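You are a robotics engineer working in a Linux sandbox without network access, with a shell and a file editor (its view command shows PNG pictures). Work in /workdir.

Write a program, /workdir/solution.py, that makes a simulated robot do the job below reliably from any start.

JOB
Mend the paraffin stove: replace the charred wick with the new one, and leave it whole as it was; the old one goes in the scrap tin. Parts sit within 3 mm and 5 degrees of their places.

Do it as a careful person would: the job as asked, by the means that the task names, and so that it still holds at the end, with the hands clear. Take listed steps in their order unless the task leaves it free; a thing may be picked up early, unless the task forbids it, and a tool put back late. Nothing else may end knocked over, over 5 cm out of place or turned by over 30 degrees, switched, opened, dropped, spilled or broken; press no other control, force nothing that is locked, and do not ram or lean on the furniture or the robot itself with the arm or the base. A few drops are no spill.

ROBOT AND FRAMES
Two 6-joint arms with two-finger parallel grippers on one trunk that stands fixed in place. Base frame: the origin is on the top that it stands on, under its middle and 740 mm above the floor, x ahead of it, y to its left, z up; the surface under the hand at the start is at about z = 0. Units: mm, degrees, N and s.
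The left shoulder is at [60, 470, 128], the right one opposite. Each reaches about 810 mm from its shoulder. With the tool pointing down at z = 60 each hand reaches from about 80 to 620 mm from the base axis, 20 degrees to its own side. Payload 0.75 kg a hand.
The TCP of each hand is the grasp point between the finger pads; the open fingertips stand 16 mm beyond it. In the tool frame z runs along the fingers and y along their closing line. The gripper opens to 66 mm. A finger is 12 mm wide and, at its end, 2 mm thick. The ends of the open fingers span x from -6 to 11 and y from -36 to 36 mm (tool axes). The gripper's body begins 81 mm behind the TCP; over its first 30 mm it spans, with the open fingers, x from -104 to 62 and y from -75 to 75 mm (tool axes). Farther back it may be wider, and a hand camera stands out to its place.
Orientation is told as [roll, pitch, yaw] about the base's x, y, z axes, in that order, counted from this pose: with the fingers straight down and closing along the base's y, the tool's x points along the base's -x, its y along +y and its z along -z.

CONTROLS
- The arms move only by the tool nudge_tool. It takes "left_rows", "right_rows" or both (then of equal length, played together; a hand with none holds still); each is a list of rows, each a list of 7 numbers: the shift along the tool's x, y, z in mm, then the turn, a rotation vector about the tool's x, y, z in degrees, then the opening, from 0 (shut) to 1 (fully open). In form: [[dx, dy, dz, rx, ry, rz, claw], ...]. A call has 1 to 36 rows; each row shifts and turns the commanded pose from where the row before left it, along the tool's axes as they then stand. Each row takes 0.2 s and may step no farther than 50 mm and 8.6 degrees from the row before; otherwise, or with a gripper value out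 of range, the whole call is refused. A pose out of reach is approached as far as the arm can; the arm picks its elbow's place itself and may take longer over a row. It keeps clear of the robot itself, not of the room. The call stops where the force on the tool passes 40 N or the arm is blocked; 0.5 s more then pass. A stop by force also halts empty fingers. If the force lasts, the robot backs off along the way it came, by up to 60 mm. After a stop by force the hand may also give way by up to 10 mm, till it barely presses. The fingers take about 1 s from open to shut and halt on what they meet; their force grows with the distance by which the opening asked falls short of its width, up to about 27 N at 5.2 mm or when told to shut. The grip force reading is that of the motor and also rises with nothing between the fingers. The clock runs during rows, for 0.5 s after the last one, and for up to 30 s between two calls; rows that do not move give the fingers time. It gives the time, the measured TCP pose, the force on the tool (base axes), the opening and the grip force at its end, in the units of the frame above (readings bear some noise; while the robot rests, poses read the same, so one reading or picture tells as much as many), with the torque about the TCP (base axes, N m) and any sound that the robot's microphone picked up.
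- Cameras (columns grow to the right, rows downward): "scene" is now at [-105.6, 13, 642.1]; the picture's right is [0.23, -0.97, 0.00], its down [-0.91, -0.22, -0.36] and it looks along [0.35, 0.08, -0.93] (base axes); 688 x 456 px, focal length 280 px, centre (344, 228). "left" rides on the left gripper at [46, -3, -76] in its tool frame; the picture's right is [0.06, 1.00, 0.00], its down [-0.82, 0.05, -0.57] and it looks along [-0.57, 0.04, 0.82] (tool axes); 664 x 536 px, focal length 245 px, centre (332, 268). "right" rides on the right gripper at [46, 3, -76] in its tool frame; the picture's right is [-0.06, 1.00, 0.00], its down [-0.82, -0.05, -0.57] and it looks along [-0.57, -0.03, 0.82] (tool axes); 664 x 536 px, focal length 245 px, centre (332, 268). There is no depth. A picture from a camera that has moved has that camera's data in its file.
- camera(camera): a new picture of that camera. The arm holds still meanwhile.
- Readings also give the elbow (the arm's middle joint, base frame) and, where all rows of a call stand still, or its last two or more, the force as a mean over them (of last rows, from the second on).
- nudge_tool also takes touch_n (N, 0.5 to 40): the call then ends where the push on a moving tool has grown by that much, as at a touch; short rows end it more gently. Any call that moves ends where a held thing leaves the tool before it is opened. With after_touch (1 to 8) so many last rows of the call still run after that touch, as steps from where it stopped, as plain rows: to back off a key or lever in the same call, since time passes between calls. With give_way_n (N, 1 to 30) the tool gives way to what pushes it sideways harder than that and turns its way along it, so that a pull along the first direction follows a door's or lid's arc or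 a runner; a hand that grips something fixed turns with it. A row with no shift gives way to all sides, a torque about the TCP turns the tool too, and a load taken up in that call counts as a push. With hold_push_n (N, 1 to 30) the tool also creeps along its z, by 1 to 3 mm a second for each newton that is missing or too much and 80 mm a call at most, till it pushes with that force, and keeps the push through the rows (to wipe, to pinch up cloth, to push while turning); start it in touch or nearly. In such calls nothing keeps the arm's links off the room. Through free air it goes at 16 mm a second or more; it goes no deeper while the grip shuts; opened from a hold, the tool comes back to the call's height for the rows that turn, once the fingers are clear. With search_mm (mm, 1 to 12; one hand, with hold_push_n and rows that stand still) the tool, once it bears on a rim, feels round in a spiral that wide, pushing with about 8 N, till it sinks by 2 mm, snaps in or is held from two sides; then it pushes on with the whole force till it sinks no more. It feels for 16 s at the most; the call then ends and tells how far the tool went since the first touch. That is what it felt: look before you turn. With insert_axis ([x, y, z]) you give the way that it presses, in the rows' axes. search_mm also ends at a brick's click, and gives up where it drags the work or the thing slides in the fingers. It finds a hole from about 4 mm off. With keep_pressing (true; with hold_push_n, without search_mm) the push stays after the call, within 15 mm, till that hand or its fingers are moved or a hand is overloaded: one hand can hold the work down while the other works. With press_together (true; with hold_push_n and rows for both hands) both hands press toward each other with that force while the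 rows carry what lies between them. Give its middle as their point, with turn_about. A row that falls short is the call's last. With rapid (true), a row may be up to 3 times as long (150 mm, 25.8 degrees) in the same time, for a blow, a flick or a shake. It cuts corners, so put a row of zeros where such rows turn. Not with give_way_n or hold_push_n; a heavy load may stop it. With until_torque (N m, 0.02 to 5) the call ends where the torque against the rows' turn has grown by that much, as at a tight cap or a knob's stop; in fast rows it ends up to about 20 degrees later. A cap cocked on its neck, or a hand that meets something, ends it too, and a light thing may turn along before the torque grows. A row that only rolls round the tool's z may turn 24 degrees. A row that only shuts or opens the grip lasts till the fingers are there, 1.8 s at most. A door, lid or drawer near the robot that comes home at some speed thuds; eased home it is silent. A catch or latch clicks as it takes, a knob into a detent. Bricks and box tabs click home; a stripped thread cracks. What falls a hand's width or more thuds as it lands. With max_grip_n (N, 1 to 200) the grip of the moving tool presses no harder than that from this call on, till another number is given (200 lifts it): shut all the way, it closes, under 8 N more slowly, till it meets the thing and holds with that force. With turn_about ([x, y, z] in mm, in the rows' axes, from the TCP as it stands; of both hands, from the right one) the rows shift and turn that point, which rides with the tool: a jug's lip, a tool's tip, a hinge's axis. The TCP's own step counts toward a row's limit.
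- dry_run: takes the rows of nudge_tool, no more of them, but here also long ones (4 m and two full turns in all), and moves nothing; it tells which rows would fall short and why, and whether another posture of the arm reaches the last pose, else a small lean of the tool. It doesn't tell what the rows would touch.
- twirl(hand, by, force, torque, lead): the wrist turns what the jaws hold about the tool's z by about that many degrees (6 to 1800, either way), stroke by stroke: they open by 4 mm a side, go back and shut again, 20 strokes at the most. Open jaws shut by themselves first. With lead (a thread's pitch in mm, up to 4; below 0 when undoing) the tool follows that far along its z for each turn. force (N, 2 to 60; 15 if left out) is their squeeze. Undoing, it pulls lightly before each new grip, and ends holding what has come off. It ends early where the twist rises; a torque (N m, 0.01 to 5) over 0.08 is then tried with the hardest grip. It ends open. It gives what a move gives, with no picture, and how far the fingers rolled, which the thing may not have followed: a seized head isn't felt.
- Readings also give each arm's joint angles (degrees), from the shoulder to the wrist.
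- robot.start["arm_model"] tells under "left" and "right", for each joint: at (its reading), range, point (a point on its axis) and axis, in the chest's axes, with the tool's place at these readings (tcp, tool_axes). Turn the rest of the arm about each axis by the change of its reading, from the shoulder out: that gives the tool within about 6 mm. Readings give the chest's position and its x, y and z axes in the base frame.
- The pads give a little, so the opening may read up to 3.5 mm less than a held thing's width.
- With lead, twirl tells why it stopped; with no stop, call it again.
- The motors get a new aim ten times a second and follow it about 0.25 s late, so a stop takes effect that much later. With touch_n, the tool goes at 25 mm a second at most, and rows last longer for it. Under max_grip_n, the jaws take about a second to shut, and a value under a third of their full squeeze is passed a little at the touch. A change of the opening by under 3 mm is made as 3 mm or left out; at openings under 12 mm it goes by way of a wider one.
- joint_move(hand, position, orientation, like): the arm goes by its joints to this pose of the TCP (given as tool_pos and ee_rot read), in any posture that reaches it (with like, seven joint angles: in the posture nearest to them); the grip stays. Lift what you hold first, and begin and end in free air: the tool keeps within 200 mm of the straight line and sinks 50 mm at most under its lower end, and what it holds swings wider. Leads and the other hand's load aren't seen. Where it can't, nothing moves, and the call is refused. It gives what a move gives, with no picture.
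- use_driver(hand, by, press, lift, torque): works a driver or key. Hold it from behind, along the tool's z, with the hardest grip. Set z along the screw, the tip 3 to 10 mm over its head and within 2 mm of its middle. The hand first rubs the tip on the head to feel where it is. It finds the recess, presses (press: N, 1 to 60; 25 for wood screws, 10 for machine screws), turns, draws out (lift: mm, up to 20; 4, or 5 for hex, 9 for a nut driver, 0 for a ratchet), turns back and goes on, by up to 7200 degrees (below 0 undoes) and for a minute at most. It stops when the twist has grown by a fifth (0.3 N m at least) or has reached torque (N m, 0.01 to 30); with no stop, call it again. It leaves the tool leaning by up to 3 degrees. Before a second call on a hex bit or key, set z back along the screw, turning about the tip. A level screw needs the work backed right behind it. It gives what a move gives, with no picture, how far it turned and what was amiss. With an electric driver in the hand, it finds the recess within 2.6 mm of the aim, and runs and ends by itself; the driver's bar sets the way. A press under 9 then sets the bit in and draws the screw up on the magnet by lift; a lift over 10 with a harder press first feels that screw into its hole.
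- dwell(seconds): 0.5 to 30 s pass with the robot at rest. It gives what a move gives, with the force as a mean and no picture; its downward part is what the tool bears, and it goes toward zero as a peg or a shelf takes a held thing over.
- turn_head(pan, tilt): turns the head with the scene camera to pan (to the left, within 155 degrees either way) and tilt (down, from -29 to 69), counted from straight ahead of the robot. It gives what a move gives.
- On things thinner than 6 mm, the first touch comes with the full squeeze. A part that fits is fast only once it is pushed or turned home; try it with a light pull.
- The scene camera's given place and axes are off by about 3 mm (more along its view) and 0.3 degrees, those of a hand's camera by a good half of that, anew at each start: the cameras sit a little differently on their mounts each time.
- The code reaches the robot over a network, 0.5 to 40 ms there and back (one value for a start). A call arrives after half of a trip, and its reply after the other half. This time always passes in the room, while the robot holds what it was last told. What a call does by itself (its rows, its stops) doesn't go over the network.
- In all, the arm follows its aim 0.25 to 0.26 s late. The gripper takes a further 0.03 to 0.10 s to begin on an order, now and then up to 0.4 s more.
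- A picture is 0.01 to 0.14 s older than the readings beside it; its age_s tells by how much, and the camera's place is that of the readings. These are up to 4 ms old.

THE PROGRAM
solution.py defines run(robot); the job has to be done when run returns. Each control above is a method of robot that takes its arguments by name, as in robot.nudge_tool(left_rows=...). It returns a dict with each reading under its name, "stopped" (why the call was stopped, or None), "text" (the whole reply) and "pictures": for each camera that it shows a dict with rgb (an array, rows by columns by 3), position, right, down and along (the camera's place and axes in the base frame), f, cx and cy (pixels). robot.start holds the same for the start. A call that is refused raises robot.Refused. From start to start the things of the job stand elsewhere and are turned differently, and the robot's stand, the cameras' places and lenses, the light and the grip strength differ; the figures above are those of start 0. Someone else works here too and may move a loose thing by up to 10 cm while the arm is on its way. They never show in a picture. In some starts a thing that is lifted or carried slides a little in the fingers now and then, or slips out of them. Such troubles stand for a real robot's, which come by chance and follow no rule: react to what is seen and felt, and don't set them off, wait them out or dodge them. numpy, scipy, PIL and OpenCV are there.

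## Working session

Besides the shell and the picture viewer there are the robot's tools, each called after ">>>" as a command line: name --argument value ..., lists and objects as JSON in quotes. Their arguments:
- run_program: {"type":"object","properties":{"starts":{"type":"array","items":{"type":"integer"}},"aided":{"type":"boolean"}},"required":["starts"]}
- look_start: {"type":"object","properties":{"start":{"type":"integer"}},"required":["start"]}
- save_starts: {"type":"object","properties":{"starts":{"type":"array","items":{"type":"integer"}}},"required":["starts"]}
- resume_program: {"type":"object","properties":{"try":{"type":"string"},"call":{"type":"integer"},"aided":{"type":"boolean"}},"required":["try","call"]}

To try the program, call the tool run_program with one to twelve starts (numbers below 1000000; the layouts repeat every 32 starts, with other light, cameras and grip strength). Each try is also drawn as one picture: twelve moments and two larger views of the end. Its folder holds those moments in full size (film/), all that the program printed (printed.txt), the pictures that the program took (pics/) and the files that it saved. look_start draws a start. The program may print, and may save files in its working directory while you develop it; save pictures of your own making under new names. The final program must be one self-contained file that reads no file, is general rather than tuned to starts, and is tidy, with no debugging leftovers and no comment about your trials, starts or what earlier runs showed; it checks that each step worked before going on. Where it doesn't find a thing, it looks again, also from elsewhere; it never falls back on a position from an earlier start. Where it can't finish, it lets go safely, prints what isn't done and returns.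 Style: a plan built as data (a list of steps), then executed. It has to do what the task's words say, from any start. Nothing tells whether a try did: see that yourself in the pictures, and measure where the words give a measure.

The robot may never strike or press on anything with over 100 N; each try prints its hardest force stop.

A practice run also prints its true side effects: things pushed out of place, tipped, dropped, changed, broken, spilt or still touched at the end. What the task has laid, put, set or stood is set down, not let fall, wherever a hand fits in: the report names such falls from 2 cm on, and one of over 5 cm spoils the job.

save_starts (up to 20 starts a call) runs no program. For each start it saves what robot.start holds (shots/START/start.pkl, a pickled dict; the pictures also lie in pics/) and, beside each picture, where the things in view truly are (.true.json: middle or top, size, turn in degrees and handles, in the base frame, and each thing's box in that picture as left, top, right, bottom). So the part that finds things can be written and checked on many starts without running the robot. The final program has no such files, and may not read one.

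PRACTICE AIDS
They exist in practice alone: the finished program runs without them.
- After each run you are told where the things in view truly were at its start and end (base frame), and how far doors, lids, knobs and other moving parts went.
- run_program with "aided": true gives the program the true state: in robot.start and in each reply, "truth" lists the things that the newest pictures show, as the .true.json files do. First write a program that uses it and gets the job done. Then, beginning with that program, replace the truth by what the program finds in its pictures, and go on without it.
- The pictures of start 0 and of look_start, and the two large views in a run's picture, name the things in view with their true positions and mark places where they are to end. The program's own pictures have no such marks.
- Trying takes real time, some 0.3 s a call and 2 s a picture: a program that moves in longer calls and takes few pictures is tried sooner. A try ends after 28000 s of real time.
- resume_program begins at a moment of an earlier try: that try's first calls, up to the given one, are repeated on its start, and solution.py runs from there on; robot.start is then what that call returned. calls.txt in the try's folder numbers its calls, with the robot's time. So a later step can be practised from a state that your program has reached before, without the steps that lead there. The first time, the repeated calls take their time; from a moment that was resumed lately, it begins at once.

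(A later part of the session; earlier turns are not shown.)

```bash
cd /workdir; for s in 2 4; do sed -n '/drum->table/,+42p' runs/012_start$s/debug.txt | grep -v scene | head -34 | cut -c1-175; echo; done
```

```text
== 56 drum->table left cost 3.6 lean 35 az 4 -6 from [170.  98.  72.] goal [540. 130.   0.] yaw 30
   56-57 l travel  pad [135.6  81.8 279.4] lag [-1.4 -0.6  0.3] F [-1.  7. -5.] gap 43.0
        m16 (58, 'left') TAN+CHA+COL+INN+OUT+SPR+DRU sc 0.90 seen 0.59 sur 1.1 rot 0.1 d [-1.99 -0.57 -0.77]
   58-63 l settle  pad [138.2  82.6 259.3] lag [0. 0. 0.] F [ 2. -8.  4.] gap 43.0
        m17 (64, 'left') TAN+CHA+COL+INN+OUT+SPR+DRU sc 0.89 seen 0.54 sur 0.2 rot 0.1 d [-0.24  0.19  0.4 ]
   64-68 l creep True pad [138.8  82.7 232.7] lag [1.5 2.8 1.1] F [-1. -2.  3.] gap 43.0
        m18 (69, 'left') TAN+CHA+COL+INN+OUT+SPR+DRU sc 0.84 seen 0.48 sur 0.7 rot 0.1 d [ 0.76  0.37 -0.1 ]
   71-72 l set_gap  pad [138.1  82.3 233.8] lag [0.6 0.3 0. ] F [ 0. -2.  0.] gap 23.8
   72-91 l slide True pad [137.6  83.5 394.3] lag [ 0.1  1.4 -0.6] F [ -2.   8. -12.] gap 23.8 load [170.3  99.3 232.7] tilt [-0.3  0. ] yaw -0
        m19 (92, 'left') DRU sc 0.86 seen 0.54 sur 1.5 rot 0.6 d [2.44 0.63 1.18]
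   91-92 l sight_load  pad [137.5  83.7 394.5] lag [ 0.1  1.4 -0.6] F [ -2.   8. -12.] gap 23.8 load [173.2  99.  233. ] tilt [-0.6  0.1] yaw -1
   92-93 l travel  pad [520.4 100.9 188.4] lag [ 1.5  1.8 -3.4] F [-10.   7.  -5.] gap 23.8 load [539.7 131.7  26.3] tilt [0.6 0. ] yaw 30
        m20 (94, 'left') DRU sc 0.79 seen 0.53 sur 0.0 rot 0.1 d [0.1  0.07 0.11]
   93-94 l sight_load  pad [520.4 101.  188.5] lag [ 1.5  1.8 -3.4] F [-10.   7.  -5.] gap 23.8 load [539.9 131.8  26.5] tilt [0.5 0.1] yaw 30
   95-97 l settle  pad [515.2 100.2 173.3] lag [0. 0. 0.] F [11. -9. -2.] gap 23.8 load [538.7 130.5  11.7] tilt [-0.8  0.1] yaw 30
   97-98 l creep False pad [517.8  99.  179.2] lag [ 0.7 -0.2  9.9] F [-7.  6. -7.] gap 23.8 load [543.2 128.1  17.7] tilt [-1.5  0.6] yaw 30
## 98 drum: it doesn't come to rest where it should
   98-99 l relax  pad [517.2  98.1 178.9] lag [-0.6 -0.8 -0.3] F [ 4. -2. -6.] gap 23.8 load [542.2 126.7  17.2] tilt [-1.3  0.8] yaw 30
== 101 drum->table left cost 3.4 lean 35 az 5 -4 from [170.  98.  72.] goal [540. 130.   0.] yaw 30
   101-102 l travel  pad [519.5 101.4 199.2] lag [0.4 2.3 7.4] F [-8.  6. -8.] gap 23.8 load [543.4 131.6  37.7] tilt [-1.   0.2] yaw 30
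        m31 (103, 'left') DRU sc 0.78 seen 0.53 sur 0.0 rot 0.1 d [0.15 0.09 0.14]
   102-103 l sight_load  pad [519.5 101.4 199.2] lag [0.4 2.3 7.4] F [-8.  6. -8.] gap 23.8 load [543.6 131.6  37.7] tilt [-1.1  0.2] yaw 30
   104-107 l settle  pad [516.2 101.9 174.1] lag [0. 0. 0.] F [12. -9. -3.] gap 23.8 load [539.9 130.7  12.2] tilt [-1.   0.8] yaw 30
   107-110 l creep False pad [513.4  98.6 174. ] lag [-4.8 -1.4  9.1] F [-6.  5. -4.] gap 23.8 load [536.8 127.3  12.1] tilt [-0.8  0.8] yaw 30
## 110 drum: it doesn't come to rest where it should
   110-111 l relax  pad [512.5  98.4 173.7] lag [-0.8 -0.2 -0.3] F [ 8. -6. -3.] gap 23.8 load [535.6 127.1  11.7] tilt [-0.7  0.8] yaw 30
   112-113 l travel  pad [248.8 424.6 348.1] lag [-4.4  5.5  8.2] F [ 2. -1. -9.] gap 23.8 load [259.9 460.6 186.4] tilt [-2.7  0.4] yaw 59
== 114 drum->table left cost 3.4 lean 35 az 5 -4 from [170.  98.  72.] goal [540. 130.   0.] yaw 30
   114-115 l travel  pad [516.9  97.  191.5] lag [-1.9 -2.2 -0.2] F [ 4. -4.  2.] gap 23.8 load [536.8 128.3  29.7] tilt [ 0.5 -0.2] yaw 30
        m42 (116, 'left') DRU sc 0.80 seen 0.54 sur 0.0 rot 0.2 d [0.34 0.28 0.55]
   115-116 l sight_load  pad [516.9  97.  191.5] lag [-1.9 -2.2 -0.2] F [ 4. -4.  2.] gap 23.8 load [537.5 128.2  29.7] tilt [ 0.2 -0.2] yaw 30
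   117-120 l settle  pad [516.2 103.7 178.4] lag [0. 0. 0.] F [ 14. -11.  -2.] gap 23.8 load [541.  131.6  16.6] tilt [-1.3  1.1] yaw 30
   120-122 l creep False pad [513.5 100.2 178.7] lag [-3.5 -1.   8.3] F [ 0.  0. -2.] gap 23.8 load [538.7 128.   16.9] tilt [-1.5  1.1] yaw 30
## 122 drum: it doesn't come to rest where it should

== 53 drum->table left cost 3.7 lean 35 az -7 -7 from [170.  98.  72.] goal [ 100. -110.    0.] yaw -15
   53-54 l travel  pad [206.4  99.3 278.6] lag [ 0.  -1.3 -0.4] F [-2.  7. -4.] gap 43.0
        m16 (55, 'left') TAN+CHA+COL+INN+OUT+SPR+DRU sc 0.91 seen 0.58 sur 5.9 rot 0.4 d [ 5.14 -0.05 -0.09]
   55-58 l settle  pad [206.  101.3 262.1] lag [0. 0. 0.] F [ 2. -4. -1.] gap 43.0
        m17 (59, 'left') TAN+CHA+COL+INN+OUT+SPR+DRU sc 0.87 seen 0.55 sur 0.4 rot 0.1 d [0.78 0.39 0.05]
   59-64 l creep True pad [206.7  99.8 234.6] lag [-0.1  2.6  3.1] F [-2.  7. -5.] gap 43.0
        m18 (65, 'left') TAN+CHA+COL+INN+OUT+SPR+DRU sc 0.85 seen 0.48 sur 0.3 rot 0.0 d [ 0.11 -0.03  0.23]
   65-66 l set_gap  pad [206.6  99.5 235.2] lag [ 0.2 -0.5  0.5] F [-2.  3.  0.] gap 23.2
   66-85 l slide True pad [207.4  99.9 396. ] lag [ 1.4 -0.4 -1. ] F [ -4.   8. -13.] gap 23.2 load [169.4  98.7 232.9] tilt [ 0.4 -0.1] yaw -0
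        m19 (86, 'left') DRU sc 0.86 seen 0.52 sur 2.4 rot 1.3 d [-0.92  0.86  1.72]
   85-86 l sight_load  pad [207.3 100.5 395.9] lag [ 1.4 -0.4 -1. ] F [ -4.   8. -13.] gap 23.2 load [169.3  96.9 233.1] tilt [ 0.4 -0.2] yaw 1
   86-87 l travel  pad [ 136.1 -115.3  187.2] lag [-0.4  0.8 -5.9] F [ 0. -2.  2.] gap 23.2 load [ 100.7 -106.9   24. ] tilt [-0.4 -0.7] yaw -15
        m20 (88, 'left') DRU sc 0.88 seen 0.52 sur 0.0 rot 0.0 d [-0.09 -0.01 -0.02]
   87-88 l sight_load  pad [ 136.  -115.1  187.2] lag [-0.4  0.8 -5.9] F [ 0. -2.  2.] gap 23.2 load [ 100.6 -106.8   23.9] tilt [-0.4 -0.7] yaw -15
   89-91 l settle  pad [ 136.1 -112.8  179. ] lag [0. 0. 0.] F [ 0. -3. -8.] gap 23.2 load [ 100.6 -110.9   15.6] tilt [-0.3  1.5] yaw -15
   91-93 l creep False pad [ 136.1 -113.9  180. ] lag [0.2 0.4 8.9] F [-1.  3. -4.] gap 23.2 load [ 100.5 -112.5   16.6] tilt [-0.3  1.7] yaw -15
## 93 drum: it doesn't come to rest where it should
   93-94 l relax  pad [ 136.  -113.7  180.2] lag [-0.1  0.2  0.2] F [ 1. -6. -5.] gap 23.2 load [ 100.1 -112.4   16.9] tilt [-0.2  1.8] yaw -15
== 96 drum->table left cost 3.4 lean 36 az -9 6 from [170.  98.  72.] goal [ 100. -110.    0.] yaw 0
   96-97 l travel  pad [ 137.9 -108.4  195.6] lag [ 1.1 -1.7  2.5] F [  0.  -3. -10.] gap 23.2 load [ 101.3 -113.5   32.5] tilt [-0.1  0.6] yaw -0
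        m31 (98, 'left') DRU sc 0.85 seen 0.52 sur 0.0 rot 0.0 d [ 0.03 -0.06 -0.01]
   97-98 l sight_load  pad [ 137.9 -108.3  195.6] lag [ 1.1 -1.7  2.5] F [  0.  -3. -10.] gap 23.2 load [ 101.3 -113.5   32.5] tilt [-0.1  0.6] yaw -0
   99-103 l settle  pad [ 136.9 -101.6  177.3] lag [0. 0. 0.] F [ 0. -6. -1.] gap 23.2 load [ 100.4 -108.2   14.2] tilt [-0.1  1.1] yaw 0
   103-105 l creep False pad [ 136.5 -103.8  181.8] lag [-0.2  0.4  9.5] F [-1. 14. -5.] gap 23.2 load [ 100.2 -112.1   18.7] tilt [-0.2  1.7] yaw 0
## 105 drum: it doesn't come to rest where it should
   105-106 l relax  pad [ 136.  -103.6  181.8] lag [-0.5  0.2 -0. ] F [ 0. -5. -3.] gap 23.2 load [  99.3 -111.6   18.8] tilt [-0.   1.6] yaw 0
   107-109 l travel  pad [250.2 423.4 339.9] lag [-3.   4.6 -0. ] F [ 3. -3.  3.] gap 23.2 load [239.5 382.9 178. ] tilt [-1.4  2.3] yaw 61
== 110 drum->table left cost 3.4 lean 36 az -9 6 from [170.  98.  72.] goal [ 100. -110.    0.] yaw 0
   110-112 l travel  pad [ 137.  -107.5  190.7] lag [ 0.2 -1.  -2.4] F [-0. -2.  3.] gap 23.2 load [ 100.1 -109.6   27.6] tilt [ 0.  -0.4] yaw -0
        m42 (113, 'left') DRU sc 0.87 seen 0.52 sur 0.0 rot 0.1 d [-0.19  0.04  0.28]
   112-113 l sight_load  pad [ 137.  -107.5  190.7] lag [ 0.2 -1.  -2.4] F [-0. -2.  3.] gap 23.2 load [ 100.  -109.9   27.5] tilt [ 0.1 -0.3] yaw -0
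   114-118 l settle  pad [ 136.2 -100.9  178.3] lag [0. 0. 0.] F [-0.  0. -5.] gap 23.2 load [ 100.2 -108.3   15. ] tilt [-0.3  1.4] yaw 0
   118-119 l creep False pad [ 136.  -103.3  183.1] lag [-0.1 -0.1  8.7] F [-0.  9. -7.] gap 23.2 load [ 100.2 -112.4   19.9] tilt [-0.4  2. ] yaw 0
## 119 drum: it doesn't come to rest where it should
```

```bash
cd /workdir; sed -n '/collar->table/,/missed it/p' runs/012_start5/debug.txt | head -60| grep -v scene | cut -c1-175; echo; sed -n '/drum->stove/,/held up/p' runs/012_start30/debug.txt | head -20 | cut -c1-175; sed -n '/new wick->stove/,/held up/p' runs/012_start30/debug.txt | head -8 | cut -c1-175
```

```text
== 226 collar->table right cost 3.0 lean 30 az -4 3 from [169.  98.  72.] goal [ 550. -370.    0.] yaw -60
   226-227 r travel  pad [170.7  99.2 165.8] lag [1.8 1.  2.3] F [ -2. -11.  -4.] gap 66.0
        m66 (228, 'right') TAN+CHA+COL sc 0.60 seen 0.71 sur 0.5 rot 0.3 d [ 0.36 -0.19 -0.31]
   228-230 r settle  pad [169.1  98.9 143.5] lag [0. 0. 0.] F [ 4. 12. -2.] gap 66.0
        m67 (231, 'right') TAN+CHA+COL sc 0.58 seen 0.75 sur 1.2 rot 0.2 d [-0.55 -0.14 -0.04]
   231-236 r creep True pad [168.6  99.1 114. ] lag [-1.7  0.2  5.2] F [ -2. -10.  -1.] gap 66.0
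        m68 (237, 'right') TAN+CHA+COL sc 0.59 seen 0.86 sur 0.8 rot 0.1 d [-0.05 -0.1   0.35]
   237-238 r set_gap  pad [169.  100.2 114.8] lag [0.5 1.5 0.5] F [-1. -5. -0.] gap 49.9
   238-248 r slide True pad [169.   99.8 180.4] lag [ 0.5  1.3 -7.3] F [ 0.  3. -5.] gap 49.9 load [168.8  97.1 137.7] tilt [0.1 0.8] yaw -0
        m69 (249, 'right') COL sc 0.88 seen 0.86 sur 0.7 rot 0.2 d [ 0.27 -0.17 -1.1 ]
   248-249 r sight_load  pad [169.2  99.8 180.4] lag [ 0.5  1.3 -7.3] F [ 0.  3. -5.] gap 49.9 load [168.3  96.2 137.9] tilt [0.  0.7] yaw -0
   249-250 r travel  pad [ 551.9 -367.6   72.8] lag [-1.1  1.4  0.3] F [-8. -1. -0.] gap 49.9 load [ 548.6 -367.9   30.3] tilt [ 0.3 -0.8] yaw -60
        m70 (251, 'right') COL sc 0.84 seen 0.86 sur 0.0 rot 0.0 d [-0.02 -0.05  0.03]
   250-251 r sight_load  pad [ 552.2 -367.6   72.6] lag [-1.1  1.4  0.3] F [-8. -1. -0.] gap 49.9 load [ 548.9 -367.9   30.1] tilt [ 0.3 -0.8] yaw -60
   252-253 r settle  pad [ 552.7 -370.7   58.2] lag [0. 0. 0.] F [2. 1. 4.] gap 49.9 load [ 550.5 -371.4   15.7] tilt [-1.2 -0.3] yaw -60
   253-256 r creep True pad [ 553.4 -368.7   48. ] lag [-0.1 -0.5 -0.6] F [-8. -2.  0.] gap 49.9 load [ 550.9 -369.5    5.4] tilt [-0.7 -0.1] yaw -60
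   256-259 r slide False pad [ 554.2 -367.3   43.3] lag [0.7 0.8 2.2] F [0. 0. 8.] gap 49.9 load [ 551.7 -367.9    0.7] tilt [-0.8 -0.3] yaw -60
   259-260 r relax  pad [ 555.2 -366.6   43.6] lag [1.  0.7 0.3] F [ 4. -0.  1.] gap 49.9 load [ 552.9 -367.     1. ] tilt [-1.  -0.6] yaw -60
   260-261 r set_gap  pad [ 555.5 -366.4   43.7] lag [1.2 0.9 0.4] F [4. 0. 1.] gap 66.0
   261-266 r slide True pad [ 553.1 -367.9   76.1] lag [-1.1 -0.5 -2.8] F [ 2. -1. -7.] gap 66.0
        m80 (267, 'right') COL sc 0.83 seen 1.00 sur 0.6 rot 0.2 d [0.72 1.08 0.17]
## 267 collar: at the table
== 267 charred wick->scrap tin right cost 2.4 lean 30 az -4 74 from [169.  98.  72.] goal [  20.1 -279.9    4. ] yaw 100
   267-268 r travel  pad [167.1  98.9 158.9] lag [-1.8  0.8 -0.1] F [ -2. -12.  -3.] gap 62.9
        m81 (269, 'right') TAN+CHA sc 0.60 seen 0.72 sur 0.2 rot 0.1 d [ 0.37 -0.36  0.39]
   269-271 r settle  pad [169.3  98.6 139.1] lag [0. 0. 0.] F [ 2. 14. -0.] gap 62.9
        m82 (272, 'right') TAN+CHA sc 0.59 seen 0.74 sur 1.7 rot 0.1 d [-0.84  0.52 -0.43]
   272-277 r creep True pad [169.1  97.  107.8] lag [ 1.1 -1.2  1.7] F [1. 4. 3.] gap 62.9
        m83 (278, 'right') TAN+CHA sc 0.58 seen 0.84 sur 2.4 rot 0.3 d [-0.06 -0.66  0.01]
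   283-284 r set_gap  pad [168.4  97.6 108.2] lag [-0.9 -0.6 -1.6] F [ 1.  8. -1.] gap 35.5
## 284 charred wick: the fingers have missed it

== 657 drum->stove left cost 0.9 lean 35 az 22 3 from [541. 140.   0.] goal [171.   98.9  72. ] yaw -0
   657-659 l travel  pad [542.6 101.6 191.3] lag [  4.3  -2.2 -15.6] F [ 14. -14.   3.] gap 42.7
        m197 (660, 'left') DRU sc 0.84 seen 0.74 sur 0.4 rot 0.2 d [-0.46  0.56 -0.49]
   660-661 l settle  pad [537.3 103.6 188.8] lag [0. 0. 0.] F [ 13. -11.   2.] gap 42.7
        m198 (662, 'left') DRU sc 0.84 seen 0.75 sur 0.1 rot 0.1 d [ 0.29 -0.05  0.4 ]
   662-666 l creep False pad [536.2 105.3 181.7] lag [-1.1  1.8 12.7] F [-1.  1.  2.] gap 42.7
## 666 drum: the fingers are held up on their way down
== 674 drum->stove left cost 0.9 lean 35 az 22 3 from [541. 140.   0.] goal [171.   98.9  72. ] yaw -0
   674-676 l travel  pad [534.8  99.7 192.7] lag [ -2.6  -4.  -14.3] F [ 14. -14.   2.] gap 42.7
        m204 (677, 'left') DRU sc 0.81 seen 0.77 sur 0.0 rot 0.0 d [ 0.06 -0.11 -0.14]
   677-679 l settle  pad [537.8 104.6 186.9] lag [0. 0. 0.] F [ 6. -5. -4.] gap 42.7
        m205 (680, 'left') DRU sc 0.82 seen 0.75 sur 0.1 rot 0.1 d [0.19 0.33 0.27]
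   680-682 l creep False pad [537.4 105.8 184.8] lag [-0.3  2.1  8.9] F [-1.  1.  2.] gap 42.7
## 682 drum: the fingers are held up on their way down
== 689 drum->stove left cost 0.9 lean 35 az 22 3 from [540. 140.   0.] goal [171.   98.9  72. ] yaw -0
   689-691 l travel  pad [534.2  97.4 191.3] lag [ -3.2  -6.2 -15.7] F [ 13. -12.   3.] gap 42.7
        m211 (692, 'left') DRU sc 0.82 seen 0.76 sur 0.1 rot 0.1 d [0.1  0.01 0.16]
   692-694 l settle  pad [536.8 102.8 187.2] lag [0. 0. 0.] F [ 7. -7. -2.] gap 42.7
        m212 (695, 'left') DRU sc 0.83 seen 0.75 sur 0.1 rot 0.0 d [-0.28 -0.01  0.31]
   695-697 l creep False pad [538.7 105.8 185.7] lag [1.2 2.5 8.5] F [ 5. -4.  3.] gap 42.7
== 340 new wick->stove left cost 4.6 lean 25 az -101 -2 from [  4. 314.   0.] goal [171.   98.9  72. ] yaw 135
   340-342 l travel  pad [  1.4 313.2  86.4] lag [-2.3 -0.3 -0.6] F [2. 0. 4.] gap 63.6
        m99 (343, 'left') WIC sc 0.83 seen 1.00 sur 1.0 rot 0.2 d [ 2.39 -1.27 -3.05]
   343-345 l settle  pad [  5.5 310.7  67.3] lag [0. 0. 0.] F [ 2. -7.  1.] gap 63.6
        m100 (346, 'left') WIC sc 0.90 seen 1.00 sur 0.1 rot 0.1 d [-0.35  0.12 -0.11]
   346-348 l creep False pad [  4.6 311.4  62.9] lag [-0.9  1.7  9.6] F [0. 4. 1.] gap 63.6
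## 348 new wick: the fingers are held up on their way down
== 356 new wick->stove left cost 3.8 lean 30 az 95 -2 from [  5. 311.   0.] goal [171.   98.9  72. ] yaw -60
```

```bash
cd /workdir && ls -la . src dev runs && wc -l src/*.py && cat src/a_core.py src/d_hand.py
```

```text
.:
total 112
drwxr-xr-x  8 agent agent  4096 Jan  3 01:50 .
drwxr-xr-x 22 root  root   4096 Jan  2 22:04 ..
drwxr-xr-x  2 agent agent  4096 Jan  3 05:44 dev
-rw-r--r--  1 agent agent   673 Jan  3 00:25 lay.py
drwxr-xr-x  2 agent agent  4096 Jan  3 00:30 pics
drwxr-xr-x 17 agent agent  4096 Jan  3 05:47 runs
drwxr-xr-x 34 agent agent  4096 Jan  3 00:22 shots
-rw-r--r--  1 agent agent 75438 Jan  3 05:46 solution.py
drwxr-xr-x  2 agent agent  4096 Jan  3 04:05 src
drwxr-xr-x  3 agent agent  4096 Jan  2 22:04 start0

dev:
total 236
drwxr-xr-x 2 agent agent  4096 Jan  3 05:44 .
drwxr-xr-x 8 agent agent  4096 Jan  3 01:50 ..
-rw-r--r-- 1 agent agent 14312 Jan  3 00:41 L.py
-rw-r--r-- 1 agent agent  5739 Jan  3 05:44 R.py
-rw-r--r-- 1 agent agent 72278 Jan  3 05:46 S.py
-rw-r--r-- 1 agent agent  2425 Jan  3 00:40 ba.py
-rw-r--r-- 1 agent agent  1633 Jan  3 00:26 base0.py
-rw-r--r-- 1 agent agent   547 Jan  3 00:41 geo0.py
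-rw-r--r-- 1 agent agent  3159 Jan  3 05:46 hooks.py
-rw-r--r-- 1 agent agent  1525 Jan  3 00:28 kin.py
-rw-r--r-- 1 agent agent  3158 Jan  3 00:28 lib0.py
-rwxr-xr-x 1 agent agent   246 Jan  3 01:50 mk.sh
-rw-r--r-- 1 agent agent   483 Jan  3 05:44 ov.py
-rw-r--r-- 1 agent agent  1026 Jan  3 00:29 sheet.py
-rw-r--r-- 1 agent agent  1044 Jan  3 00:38 t1.py
-rw-r--r-- 1 agent agent  2301 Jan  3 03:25 t10.py
-rw-r--r-- 1 agent agent   866 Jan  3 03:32 t11.py
-rw-r--r-- 1 agent agent  1215 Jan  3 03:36 t12.py
-rw-r--r-- 1 agent agent   774 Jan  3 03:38 t13.py
-rw-r--r-- 1 agent agent  1478 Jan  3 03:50 t14.py
-rw-r--r-- 1 agent agent   330 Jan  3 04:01 t15.py
-rw-r--r-- 1 agent agent  3718 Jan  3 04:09 t16.py
-rw-r--r-- 1 agent agent   393 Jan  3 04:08 t17.py
-rw-r--r-- 1 agent agent   978 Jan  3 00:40 t2.py
-rw-r--r-- 1 agent agent   635 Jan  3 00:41 t3.py
-rw-r--r-- 1 agent agent   798 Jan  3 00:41 t4.py
-rw-r--r-- 1 agent agent  2572 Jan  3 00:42 t5.py
-rw-r--r-- 1 agent agent   842 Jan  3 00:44 t6.py
-rw-r--r-- 1 agent agent   555 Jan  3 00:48 t7.py
-rw-r--r-- 1 agent agent  1940 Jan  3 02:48 t8.py
-rw-r--r-- 1 agent agent  1121 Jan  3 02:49 t9.py
-rw-r--r-- 1 agent agent   846 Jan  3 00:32 tools0.py
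-rw-r--r-- 1 agent agent  9761 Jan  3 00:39 vis0.py
-rw-r--r-- 1 agent agent     1 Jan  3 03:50 x0.py
-rw-r--r-- 1 agent agent  3829 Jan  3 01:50 x1.py
-rw-r--r-- 1 agent agent  3195 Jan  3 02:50 x2.py

runs:
total 68
drwxr-xr-x 17 agent agent 4096 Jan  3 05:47 .
drwxr-xr-x  8 agent agent 4096 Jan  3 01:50 ..
drwxr-xr-x  3 agent agent 4096 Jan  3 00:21 002_start1
drwxr-xr-x  4 agent agent 4096 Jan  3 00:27 004_start1
drwxr-xr-x  4 agent agent 4096 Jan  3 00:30 005_start1
drwxr-xr-x  4 agent agent 4096 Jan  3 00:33 006_start1
drwxr-xr-x  4 agent agent 4096 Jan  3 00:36 007_start1
drwxr-xr-x  4 agent agent 4096 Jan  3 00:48 008_start1
drwxr-xr-x  4 agent agent 4096 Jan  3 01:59 009_start1
drwxr-xr-x  4 agent agent 4096 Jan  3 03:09 010_start1
drwxr-xr-x  4 agent agent 4096 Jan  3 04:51 011_start1
drwxr-xr-x  4 agent agent 4096 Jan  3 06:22 012_start0
drwxr-xr-x  4 agent agent 4096 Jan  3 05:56 012_start2
drwxr-xr-x  4 agent agent 4096 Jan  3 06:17 012_start3
drwxr-xr-x  4 agent agent 4096 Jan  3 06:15 012_start30
drwxr-xr-x  4 agent agent 4096 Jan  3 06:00 012_start4
drwxr-xr-x  4 agent agent 4096 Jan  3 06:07 012_start5

src:
total 88
drwxr-xr-x 2 agent agent  4096 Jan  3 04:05 .
drwxr-xr-x 8 agent agent  4096 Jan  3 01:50 ..
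-rw-r--r-- 1 agent agent  7083 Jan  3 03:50 a_core.py
-rw-r--r-- 1 agent agent 18603 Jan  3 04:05 b_vision.py
-rw-r--r-- 1 agent agent  5209 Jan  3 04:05 c_parts.py
-rw-r--r-- 1 agent agent 11614 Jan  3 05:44 d_hand.py
-rw-r--r-- 1 agent agent 11717 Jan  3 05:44 e_table.py
-rw-r--r-- 1 agent agent 18052 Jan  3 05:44 f_job.py
  206 src/a_core.py
  340 src/b_vision.py
  111 src/c_parts.py
  248 src/d_hand.py
  221 src/e_table.py
  396 src/f_job.py
 1522 total
"""Mend the paraffin stove: strip it, swap the wick, and build it up again.

The arms' readings are some millimetres and degrees off, so every grasp and every fit is aimed by
matching the parts' outlines in the hand camera's picture. Units: mm and degrees; poses are 4 x 4.
"""
import math
from dataclasses import dataclass

import cv2
import numpy as np
from scipy.spatial import ConvexHull
from scipy.spatial.distance import cdist
from scipy.spatial.transform import Rotation


class Trouble(Exception):
    """A step that can't be finished."""


# ---------------------------------------------------------------- poses

UP = np.array([0.0, 0.0, 1.0])


def turn(axis, degrees):
    c, s = math.cos(math.radians(degrees)), math.sin(math.radians(degrees))
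    if axis == "x":
        return np.array([[1, 0, 0], [0, c, -s], [0, s, c]])
    if axis == "y":
        return np.array([[c, 0, s], [0, 1, 0], [-s, 0, c]])
    return np.array([[c, -s, 0], [s, c, 0], [0, 0, 1]])


def pose(position=(0, 0, 0), rotation=np.eye(3)):
    T = np.eye(4)
    T[:3, :3], T[:3, 3] = rotation, position
    return T


def inverse(T):
    return pose(-T[:3, :3].T @ T[:3, 3], T[:3, :3].T)


def carry(T, points):
    return np.asarray(points, float) @ T[:3, :3].T + T[:3, 3]


def rotvec(R):
    return Rotation.from_matrix(R).as_rotvec()


def twist(x):
    """The pose of a rotation vector (radians) and a shift."""
    return pose(x[3:], Rotation.from_rotvec(x[:3]).as_matrix())


def untwist(T):
    return np.r_[rotvec(T[:3, :3]), T[:3, 3]]


def nudged(T, x):
    """T turned about its own origin and shifted, both in the outer frame's axes."""
    return pose(T[:3, 3] + x[3:], Rotation.from_rotvec(x[:3]).as_matrix() @ T[:3, :3])


def raised(T, height):
    return pose(T[:3, 3] + height * UP, T[:3, :3])


def between(A, B, share):
    return nudged(A, share * np.r_[rotvec(B[:3, :3] @ A[:3, :3].T), B[:3, 3] - A[:3, 3]])


def steps(A, B, spacing):
    """Poses on the straight way from A to B, without A."""
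    turned = math.degrees(np.linalg.norm(rotvec(B[:3, :3] @ A[:3, :3].T)))
    count = max(1, math.ceil(max(np.linalg.norm(B[:3, 3] - A[:3, 3]) / spacing, turned / 6)))
    return [between(A, B, (i + 1) / count) for i in range(count)]


def heading(T):
    return math.degrees(math.atan2(T[1, 0] - T[0, 1], T[0, 0] + T[1, 1]))


def tilt(T):
    return math.degrees(math.acos(np.clip(T[2, 2], -1, 1)))


def upright(position, yaw=0.0):
    return pose(position, turn("z", yaw))


def wrapped(degrees, period=360.0):
    return (degrees + period / 2) % period - period / 2


def flat_grid(reach, pitch):
    """Points of a level grid that reaches so far to each side."""
    x, y = np.meshgrid(*(np.arange(-r, r + pitch / 2, pitch) for r in np.broadcast_to(reach, 2)))
    return np.c_[x.ravel(), y.ravel(), np.zeros(x.size)]


def spread(degrees, mm):
    """A covariance of a twist from its standard deviations."""
    return np.diag(np.r_[np.radians(np.broadcast_to(degrees, 3)), np.broadcast_to(mm, 3)] ** 2)


def into_camera(camera, point):
    """Maps a twist about a point (outer axes) to the same twist in the camera's frame."""
    back = camera[:3, :3].T
    lever = np.cross(np.eye(3), camera[:3, 3] - point).T
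    return np.block([[back, np.zeros((3, 3))], [back @ lever, back]])


# ---------------------------------------------------------------- the arms' geometry

SIDES = {"left": 1.0, "right": -1.0}
FINGERS_DOWN = np.diag([-1.0, 1.0, -1.0])
TOOL_AXES = np.array([[0.0, 0, 1], [0, 1, 0], [-1, 0, 0]])
UPPER_ARM, FOREARM, HAND_LENGTH = np.array([59.55, 0, 300]), 300.0, 199.7
JOINT_LOW = np.array([-172, -100, 24, -170, 12, -170])
JOINT_HIGH = np.array([172, 67, 172, 170, 122, 170])


def shoulder(side):
    return np.array([60, 470 * SIDES[side], 128])


def linkage(side, q):
    """The tool's pose, the elbow and the wrist at these six joint angles."""
    s = -SIDES[side]
    R = turn("z", s * q[0]) @ turn("y", q[1])
    elbow = shoulder(side) + R @ UPPER_ARM
    R = R @ turn("y", q[2] - 90)
    wrist = elbow + FOREARM * R[:, 0]
    R = R @ turn("x", s * q[3]) @ turn("y", q[4]) @ turn("x", s * q[5])
    return pose(wrist + HAND_LENGTH * R[:, 0], R @ TOOL_AXES), elbow, wrist


def forward(side, q):
    return linkage(side, q)[0]


def joints_for(side, T):
    """Joint angles for a tool pose; a pose beyond reach gets a stretched elbow."""
    s = -SIDES[side]
    w = T[:3, 3] - HAND_LENGTH * T[:3, 2] - shoulder(side)
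    upper, crank = np.linalg.norm(UPPER_ARM), math.atan2(UPPER_ARM[0], UPPER_ARM[2])
    bend = math.acos(np.clip((w @ w - upper**2 - FOREARM**2) / (2 * upper * FOREARM), -1, 1))
    sweep = math.atan2(w[1], w[0])
    lift = math.atan2(math.hypot(w[0], w[1]), w[2]) - crank
    lift -= math.atan2(FOREARM * math.sin(bend), upper + FOREARM * math.cos(bend))
    arm = turn("z", math.degrees(sweep)) @ turn("y", math.degrees(lift + bend + crank) - 90)
    M = arm.T @ T[:3, :3] @ TOOL_AXES.T
    wrist = s * math.atan2(M[1, 0], -M[2, 0]), math.acos(np.clip(M[0, 0], -1, 1)), s * math.atan2(M[0, 1], M[0, 2])
    return np.degrees([s * sweep, lift, bend + crank, *wrist])


def ease(q):
    """How many degrees the joints are from the ends of their useful ranges."""
    return min((q - JOINT_LOW).min(), (JOINT_HIGH - q).min())


def joint_twists(side, q):
    """The tool's twist (about the TCP, base axes) for one degree of each joint."""
    T = forward(side, q)
    moved = [forward(side, q + 0.01 * step) for step in np.eye(6)]
    return np.array([np.r_[rotvec(M[:3, :3] @ T[:3, :3].T), M[:3, 3] - T[:3, 3]] for M in moved]).T / 0.01


def bearing(side, point):
    d = np.asarray(point[:2]) - shoulder(side)[:2]
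    return math.degrees(math.atan2(d[1], d[0]))


def tool_axes(azimuth, lean):
    """Fingers down and leaning toward the azimuth, closing level across it."""
    return turn("z", azimuth) @ turn("y", -lean) @ FINGERS_DOWN



# The robot's bulk, as rows of (x, y, z, radius).

def chain(start, end, radius, count):
    return np.c_[np.linspace(start, end, count), np.full(count, radius)]


def moved_balls(T, balls):
    return np.c_[carry(T, balls[:, :3]), balls[:, 3]]


FINGER_BALLS = np.array([[4, 2, 9, 8], [3, 8, -9, 14], [0, 15, -32, 24], [-5, 24, -60, 28]], float)
PALM_BALLS = np.array([[x, y, -98, 24] for x in (-80, -50, -20, 10, 38) for y in (-52, -18, 18, 52)]
                      + [[0, 0, -130, 42], [0, 0, -165, 42], [0, 0, -200, 42], [-70, 0, -130, 42]], float)
TRUNK_BALLS = np.vstack([[0, 0, 20, 55], chain((-10, 0, 60), (-110, 0, 600), 34, 16),
                         *(chain((60, y, 30), (60, y, 130), 68, 3) for y in (-470, 470))])


def arm_balls(side, q, gap):
    """The upper arm, and everything beyond the elbow."""
    T, elbow, wrist = linkage(side, q)
    finger = FINGER_BALLS + [0, gap / 2, 0, 0]
    gripper = moved_balls(T, np.vstack([finger, finger * [1, -1, 1, 1], PALM_BALLS]))
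    middle = (elbow + wrist) / 2
    return (np.vstack([chain(shoulder(side), elbow, 30, 8), chain(elbow, middle, 36, 4)[:-1]]),
            np.vstack([chain(middle, wrist, 30, 4), gripper]))

# ---------------------------------------------------------------- one hand

SAG = np.array([0, 0.45, 0.45, 0, 0.3, 0])  # how far the joints hang below their command
PATIENCE = 8.0  # how far the arm may fall behind its aim before it counts as held up
DRIFT = spread(0.5, 1.5)  # the part of the readings' error that changes with posture


class Hand:
    """An arm and its camera. Poses are true ones, in the base frame, unless they are called readings.

    The readings' error is estimated by a Kalman filter over six joint offsets, a shift of the whole arm
    and a twist that drifts with posture. The joints' friction acts as slack, which each move takes up.
    """

    def __init__(self, rig, side, picture):
        self.rig, self.side = rig, side
        self.claw, self.held, self.hold = 1.0, None, None
        self.slack = np.array([0.12, 0.5, 0.3, 0.15, 0.15, 0.15])
        self.aim, self.play = self.joints(), np.zeros(6)
        self.error, self.last_look = np.zeros(15), self.aim
        self.doubt = np.diag(np.r_[1.0, 0.6, 0.8, 1.5, 2.0, 2.0, 3.0, 3.0, 3.0, np.sqrt(DRIFT.diagonal())] ** 2)
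        self.mount = inverse(self.reading()) @ camera_pose(picture)

    # -- where it is

    def read(self, name):
        return self.rig.state[f"{self.side}_{name}"]

    def reading(self):
        turned = Rotation.from_euler("xyz", self.read("ee_rot"), degrees=True).as_matrix()
        return pose(self.read("tool_pos"), turned @ FINGERS_DOWN)

    def joints(self):
        return joints_for(self.side, self.reading())

    def error_map(self, q):
        return np.c_[joint_twists(self.side, q), np.eye(6)[:, 3:], np.eye(6)]

    def pose_at(self, q):
        return nudged(forward(self.side, q), self.error_map(q) @ self.error)

    def pose(self):
        return self.pose_at(self.joints())

    def joints_to(self, goal):
        q = joints_for(self.side, goal)
        for _ in range(2):
            q = joints_for(self.side, nudged(goal, -self.error_map(q) @ self.error))
        return q

    def load(self):
        """The pose of the thing in the fingers."""
        return self.pose() @ self.hold

    def grips(self, part):
        return abs(self.read("finger_gap") - part.fit.width) < 5

    def burden(self):
        return self.held and (self.held.shape, self.hold)

    def bulk(self):
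        balls = [*arm_balls(self.side, self.joints(), self.read("finger_gap"))]
        if self.held:
            balls.append(moved_balls(self.load(), self.held.shape.bulk() + [0, 0, 0, 10]))
        return np.vstack(balls)

    # -- seeing

    def calibrate(self, picture):
        """Finds where the camera sits on the hand, from the edges of the fingers."""
        lines = []
        for side in (-1, 1):
            corners = (FINGER_EDGES + [0, self.read("finger_gap") / 2, 0]) * [1, side, 1]
            lines += [(a, b, self.mount[:3, 3] - a) for a, b in zip(corners, corners[1:])]
        found = View(picture).match([(Shape(lines=lines), inverse(self.mount))], spread(0.15, (1.3, 1.3, 2.3)))
        if found.score > 0.6:
            self.mount = self.mount @ inverse(found.motion)
        return found.score > 0.6

    def look(self):
        view = View(self.rig.picture(self.side))
        view.mask_fingers(self.mount, self.read("finger_gap"))
        self.let_drift(np.abs(self.joints() - self.last_look).max())
        self.last_look = self.joints()
        return view

    def let_drift(self, degrees):
        keep = np.r_[np.ones(9), np.full(6, math.exp(-0.03 - degrees / 40))]
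        self.error *= keep
        self.doubt *= np.outer(keep, keep)
        self.doubt[9:, 9:] += DRIFT * (1 - keep[-1] ** 2)

    def in_camera(self, things):
        back = inverse(self.pose() @ self.mount)
        return [(t.shape, inverse(self.mount) @ self.hold if t is self.held else back @ t.pose) for t in things]

    def find(self, view, things, others, looseness, pivot=(0, 0, 0), least=0.4):
        """Matches things that stand together; corrects them, within their looseness, and the hand."""
        tool = self.pose()
        camera = tool @ self.mount
        by_hand = -into_camera(camera, tool[:3, 3]) @ self.error_map(self.joints())
        by_thing = into_camera(camera, carry(things[0].pose, pivot))
        prior = by_hand @ self.doubt @ by_hand.T + by_thing @ looseness @ by_thing.T
        found = view.match(self.in_camera(things), prior, self.in_camera(t for t in others if t not in things))
        if found.merit < least:
            return False
        gain = self.doubt @ by_hand.T @ np.linalg.inv(prior)
        self.error += gain @ untwist(found.motion)
        self.doubt -= gain @ (prior - found.covariance) @ gain.T
        if looseness.any():
            motion = self.pose() @ self.mount @ found.motion @ inverse(camera)
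            for thing in things:
                thing.pose = motion @ thing.pose
        return True

    def find_load(self, view, others, looseness, least=0.4):
        """Matches the thing in the fingers and corrects how it is held."""
        by_thing = into_camera(self.mount, PAD)
        found = view.match(self.in_camera([self.held]), by_thing @ looseness @ by_thing.T,
                           self.in_camera(t for t in others if t is not self.held))
        if found.merit >= least:
            self.hold = self.mount @ found.motion @ inverse(self.mount) @ self.hold
        return found.merit >= least

    def learn_load(self, seen):
        """Takes in where another camera has seen the thing in the fingers."""
        tool, true = self.pose(), seen @ inverse(self.hold)
        self.error[9:] += np.r_[rotvec(true[:3, :3] @ tool[:3, :3].T), true[:3, 3] - tool[:3, 3]]

    # -- moving

    def anchor(self):
        """In free air: takes the place that the arm has come to as its aim."""
        q = self.joints()
        self.aim, self.play = q, np.clip(self.aim + self.play - q, -self.slack, self.slack)

    def run(self, path, pace=25.0, rest=0, take_up=1.0, **options):
        """Moves the aim through these joint angles, at up to `pace` mm a row."""
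        rows = []
        for q in path:
            here = forward(self.side, self.aim + self.play - SAG)
            self.play = take_up * np.where(np.abs(q - self.aim) > 0.03, np.sign(q - self.aim) * self.slack, self.play)
            self.aim = np.array(q, float)
            step = untwist(inverse(here) @ forward(self.side, self.aim + self.play - SAG))
            count = max(1, math.ceil(max(np.linalg.norm(step[3:]) / pace, math.degrees(np.linalg.norm(step[:3])) / 6)))
            for i in range(count):
                shift = Rotation.from_rotvec(-step[:3] * i / count).apply(step[3:] / count)
                rows.append([*shift.tolist(), *np.degrees(step[:3] / count).tolist(), self.claw])
        rows += [[0.0] * 6 + [self.claw]] * rest
        for i in range(0, len(rows), 36):
            stopped = self.rig.call("nudge_tool", **{f"{self.side}_rows": rows[i:i + 36]}, **options)["stopped"]
            if stopped:
                self.anchor()
                raise Trouble(f"the {self.side} hand was stopped: {stopped}")

    def relax(self):
        """Stops pressing on whatever it touches."""
        self.run([self.joints()], pace=8.0, take_up=0.0)

    def follow(self, tools, pace=25.0):
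        """Through free air, along these poses."""
        self.anchor()
        self.run([self.joints_to(T) for T in tools], pace)

    def glide(self, goal, pace=15.0):
        self.follow(steps(self.pose(), goal, 20.0), pace)

    def big_joint_step(self, q, point, shift):
        """The change of the three big joints that shifts a point of the tool's frame."""
        twists = joint_twists(self.side, q)[:, :3].T
        rates = twists[:, 3:] + np.cross(twists[:, :3], forward(self.side, q)[:3, :3] @ point)
        return np.r_[np.linalg.solve(rates.T, shift), 0, 0, 0]

    def above(self, goal, point, height):
        """The pose from which the big joints alone lower a point of the tool's frame to its goal."""
        q = self.joints_to(goal)
        T = self.pose_at(q + self.big_joint_step(q, point, height * UP))
        return nudged(T, np.r_[0, 0, 0, carry(goal, point) + height * UP - carry(T, point)])

    def trim(self, point, goal, tolerance=0.45, tries=6):
        """Brings a point of the tool's frame to a goal by the big joints, as the wrist moves in jerks."""
        for attempt in range(tries):
            self.anchor()
            miss = goal - carry(self.pose(), point)
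            if np.linalg.norm(miss * [1, 1, 0.25]) < tolerance * (1 + 0.15 * attempt):
                break
            self.run([self.aim + self.big_joint_step(self.aim, point, miss)], pace=8.0)

    def settle(self, goal, point, tolerance=0.45):
        """Comes to a pose in free air: first in its turn, then exactly with one point."""
        for _ in range(3):
            if np.abs(self.joints_to(goal) - self.joints())[3:].max() < 0.7:
                break
            self.glide(goal)
        self.trim(point, carry(goal, point), tolerance)

    def creep(self, point, goal, step):
        """Lowers a point of the tool's frame to a goal, steering at each step; False if held up."""
        self.anchor()
        behind = 0.0
        while True:
            at = carry(self.pose(), point)
            miss = goal - at
            if miss[2] > -0.8:
                return True
            if behind > PATIENCE:
                return False
            drop = min(step, max(-miss[2], 1.5), PATIENCE + 1 - behind)
            steer = 0.8 * np.clip(miss[:2], -2, 2) * (np.linalg.norm(miss[:2]) > 0.6 and behind < 3)
            self.run([self.aim + self.big_joint_step(self.aim, point, np.r_[steer, -drop])], pace=8.0)
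            gained = at[2] - carry(self.pose(), point)[2]
            behind = max(behind + drop - gained, 0) * (0.5 if gained > 0.6 * drop else 1)

    def slide(self, point, height, step=10.0, patience=PATIENCE):
        """Moves a guided point of the tool's frame up or down to a height, without steering; False if held up."""
        way, behind = math.copysign(1, height - carry(self.pose(), point)[2]), 0.0
        while True:
            at, aimed = carry(self.pose(), point)[2], self.pose_at(self.aim)
            if way * (height - at) < 0.8:
                return True
            if behind > patience:
                return False
            way_on = min(step, max(way * (height - at), 1.5), patience + 1 - behind)
            self.run([self.joints_to(T) for T in steps(aimed, raised(aimed, way * way_on), 4.0)], pace=5.0)
            gained = way * (carry(self.pose(), point)[2] - at)
            behind = max(behind + way_on - gained, 0) * (0.5 if gained > 0.6 * way_on else 1)

    def shake(self):
        """A small, dying shake about the aim, which frees a part that binds."""
        middle, swing = self.aim, np.array([0.25, -0.45, 0.35, 0.3, 0.3, 0.2])
        self.run([middle + size * swing for size in (1, -1, 0.7, -0.7, 0.4, -0.4, 0)], pace=4.0)

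    def gauge_slack(self):
        """Measures the big joints' slack by how far a swing there and back falls short."""
        swing = np.array([1.5, -1.5, 1.5, 0, 0, 0])
        self.anchor()
        middle, ends = self.aim, []
        for sign in (1, -1, 1):
            self.run([middle + sign * swing], pace=8.0)
            ends.append(self.joints())
        short = np.abs(swing) - np.abs(ends[0] + ends[2] - 2 * ends[1]) / 4
        self.slack[:3] = np.clip(self.slack + short, 0.05, 1.2)[:3]

    def set_gap(self, gap, **options):
        self.claw = float(np.clip(gap / FULL_GAP, 0, 1))
        self.run([], rest=3, **options)
```

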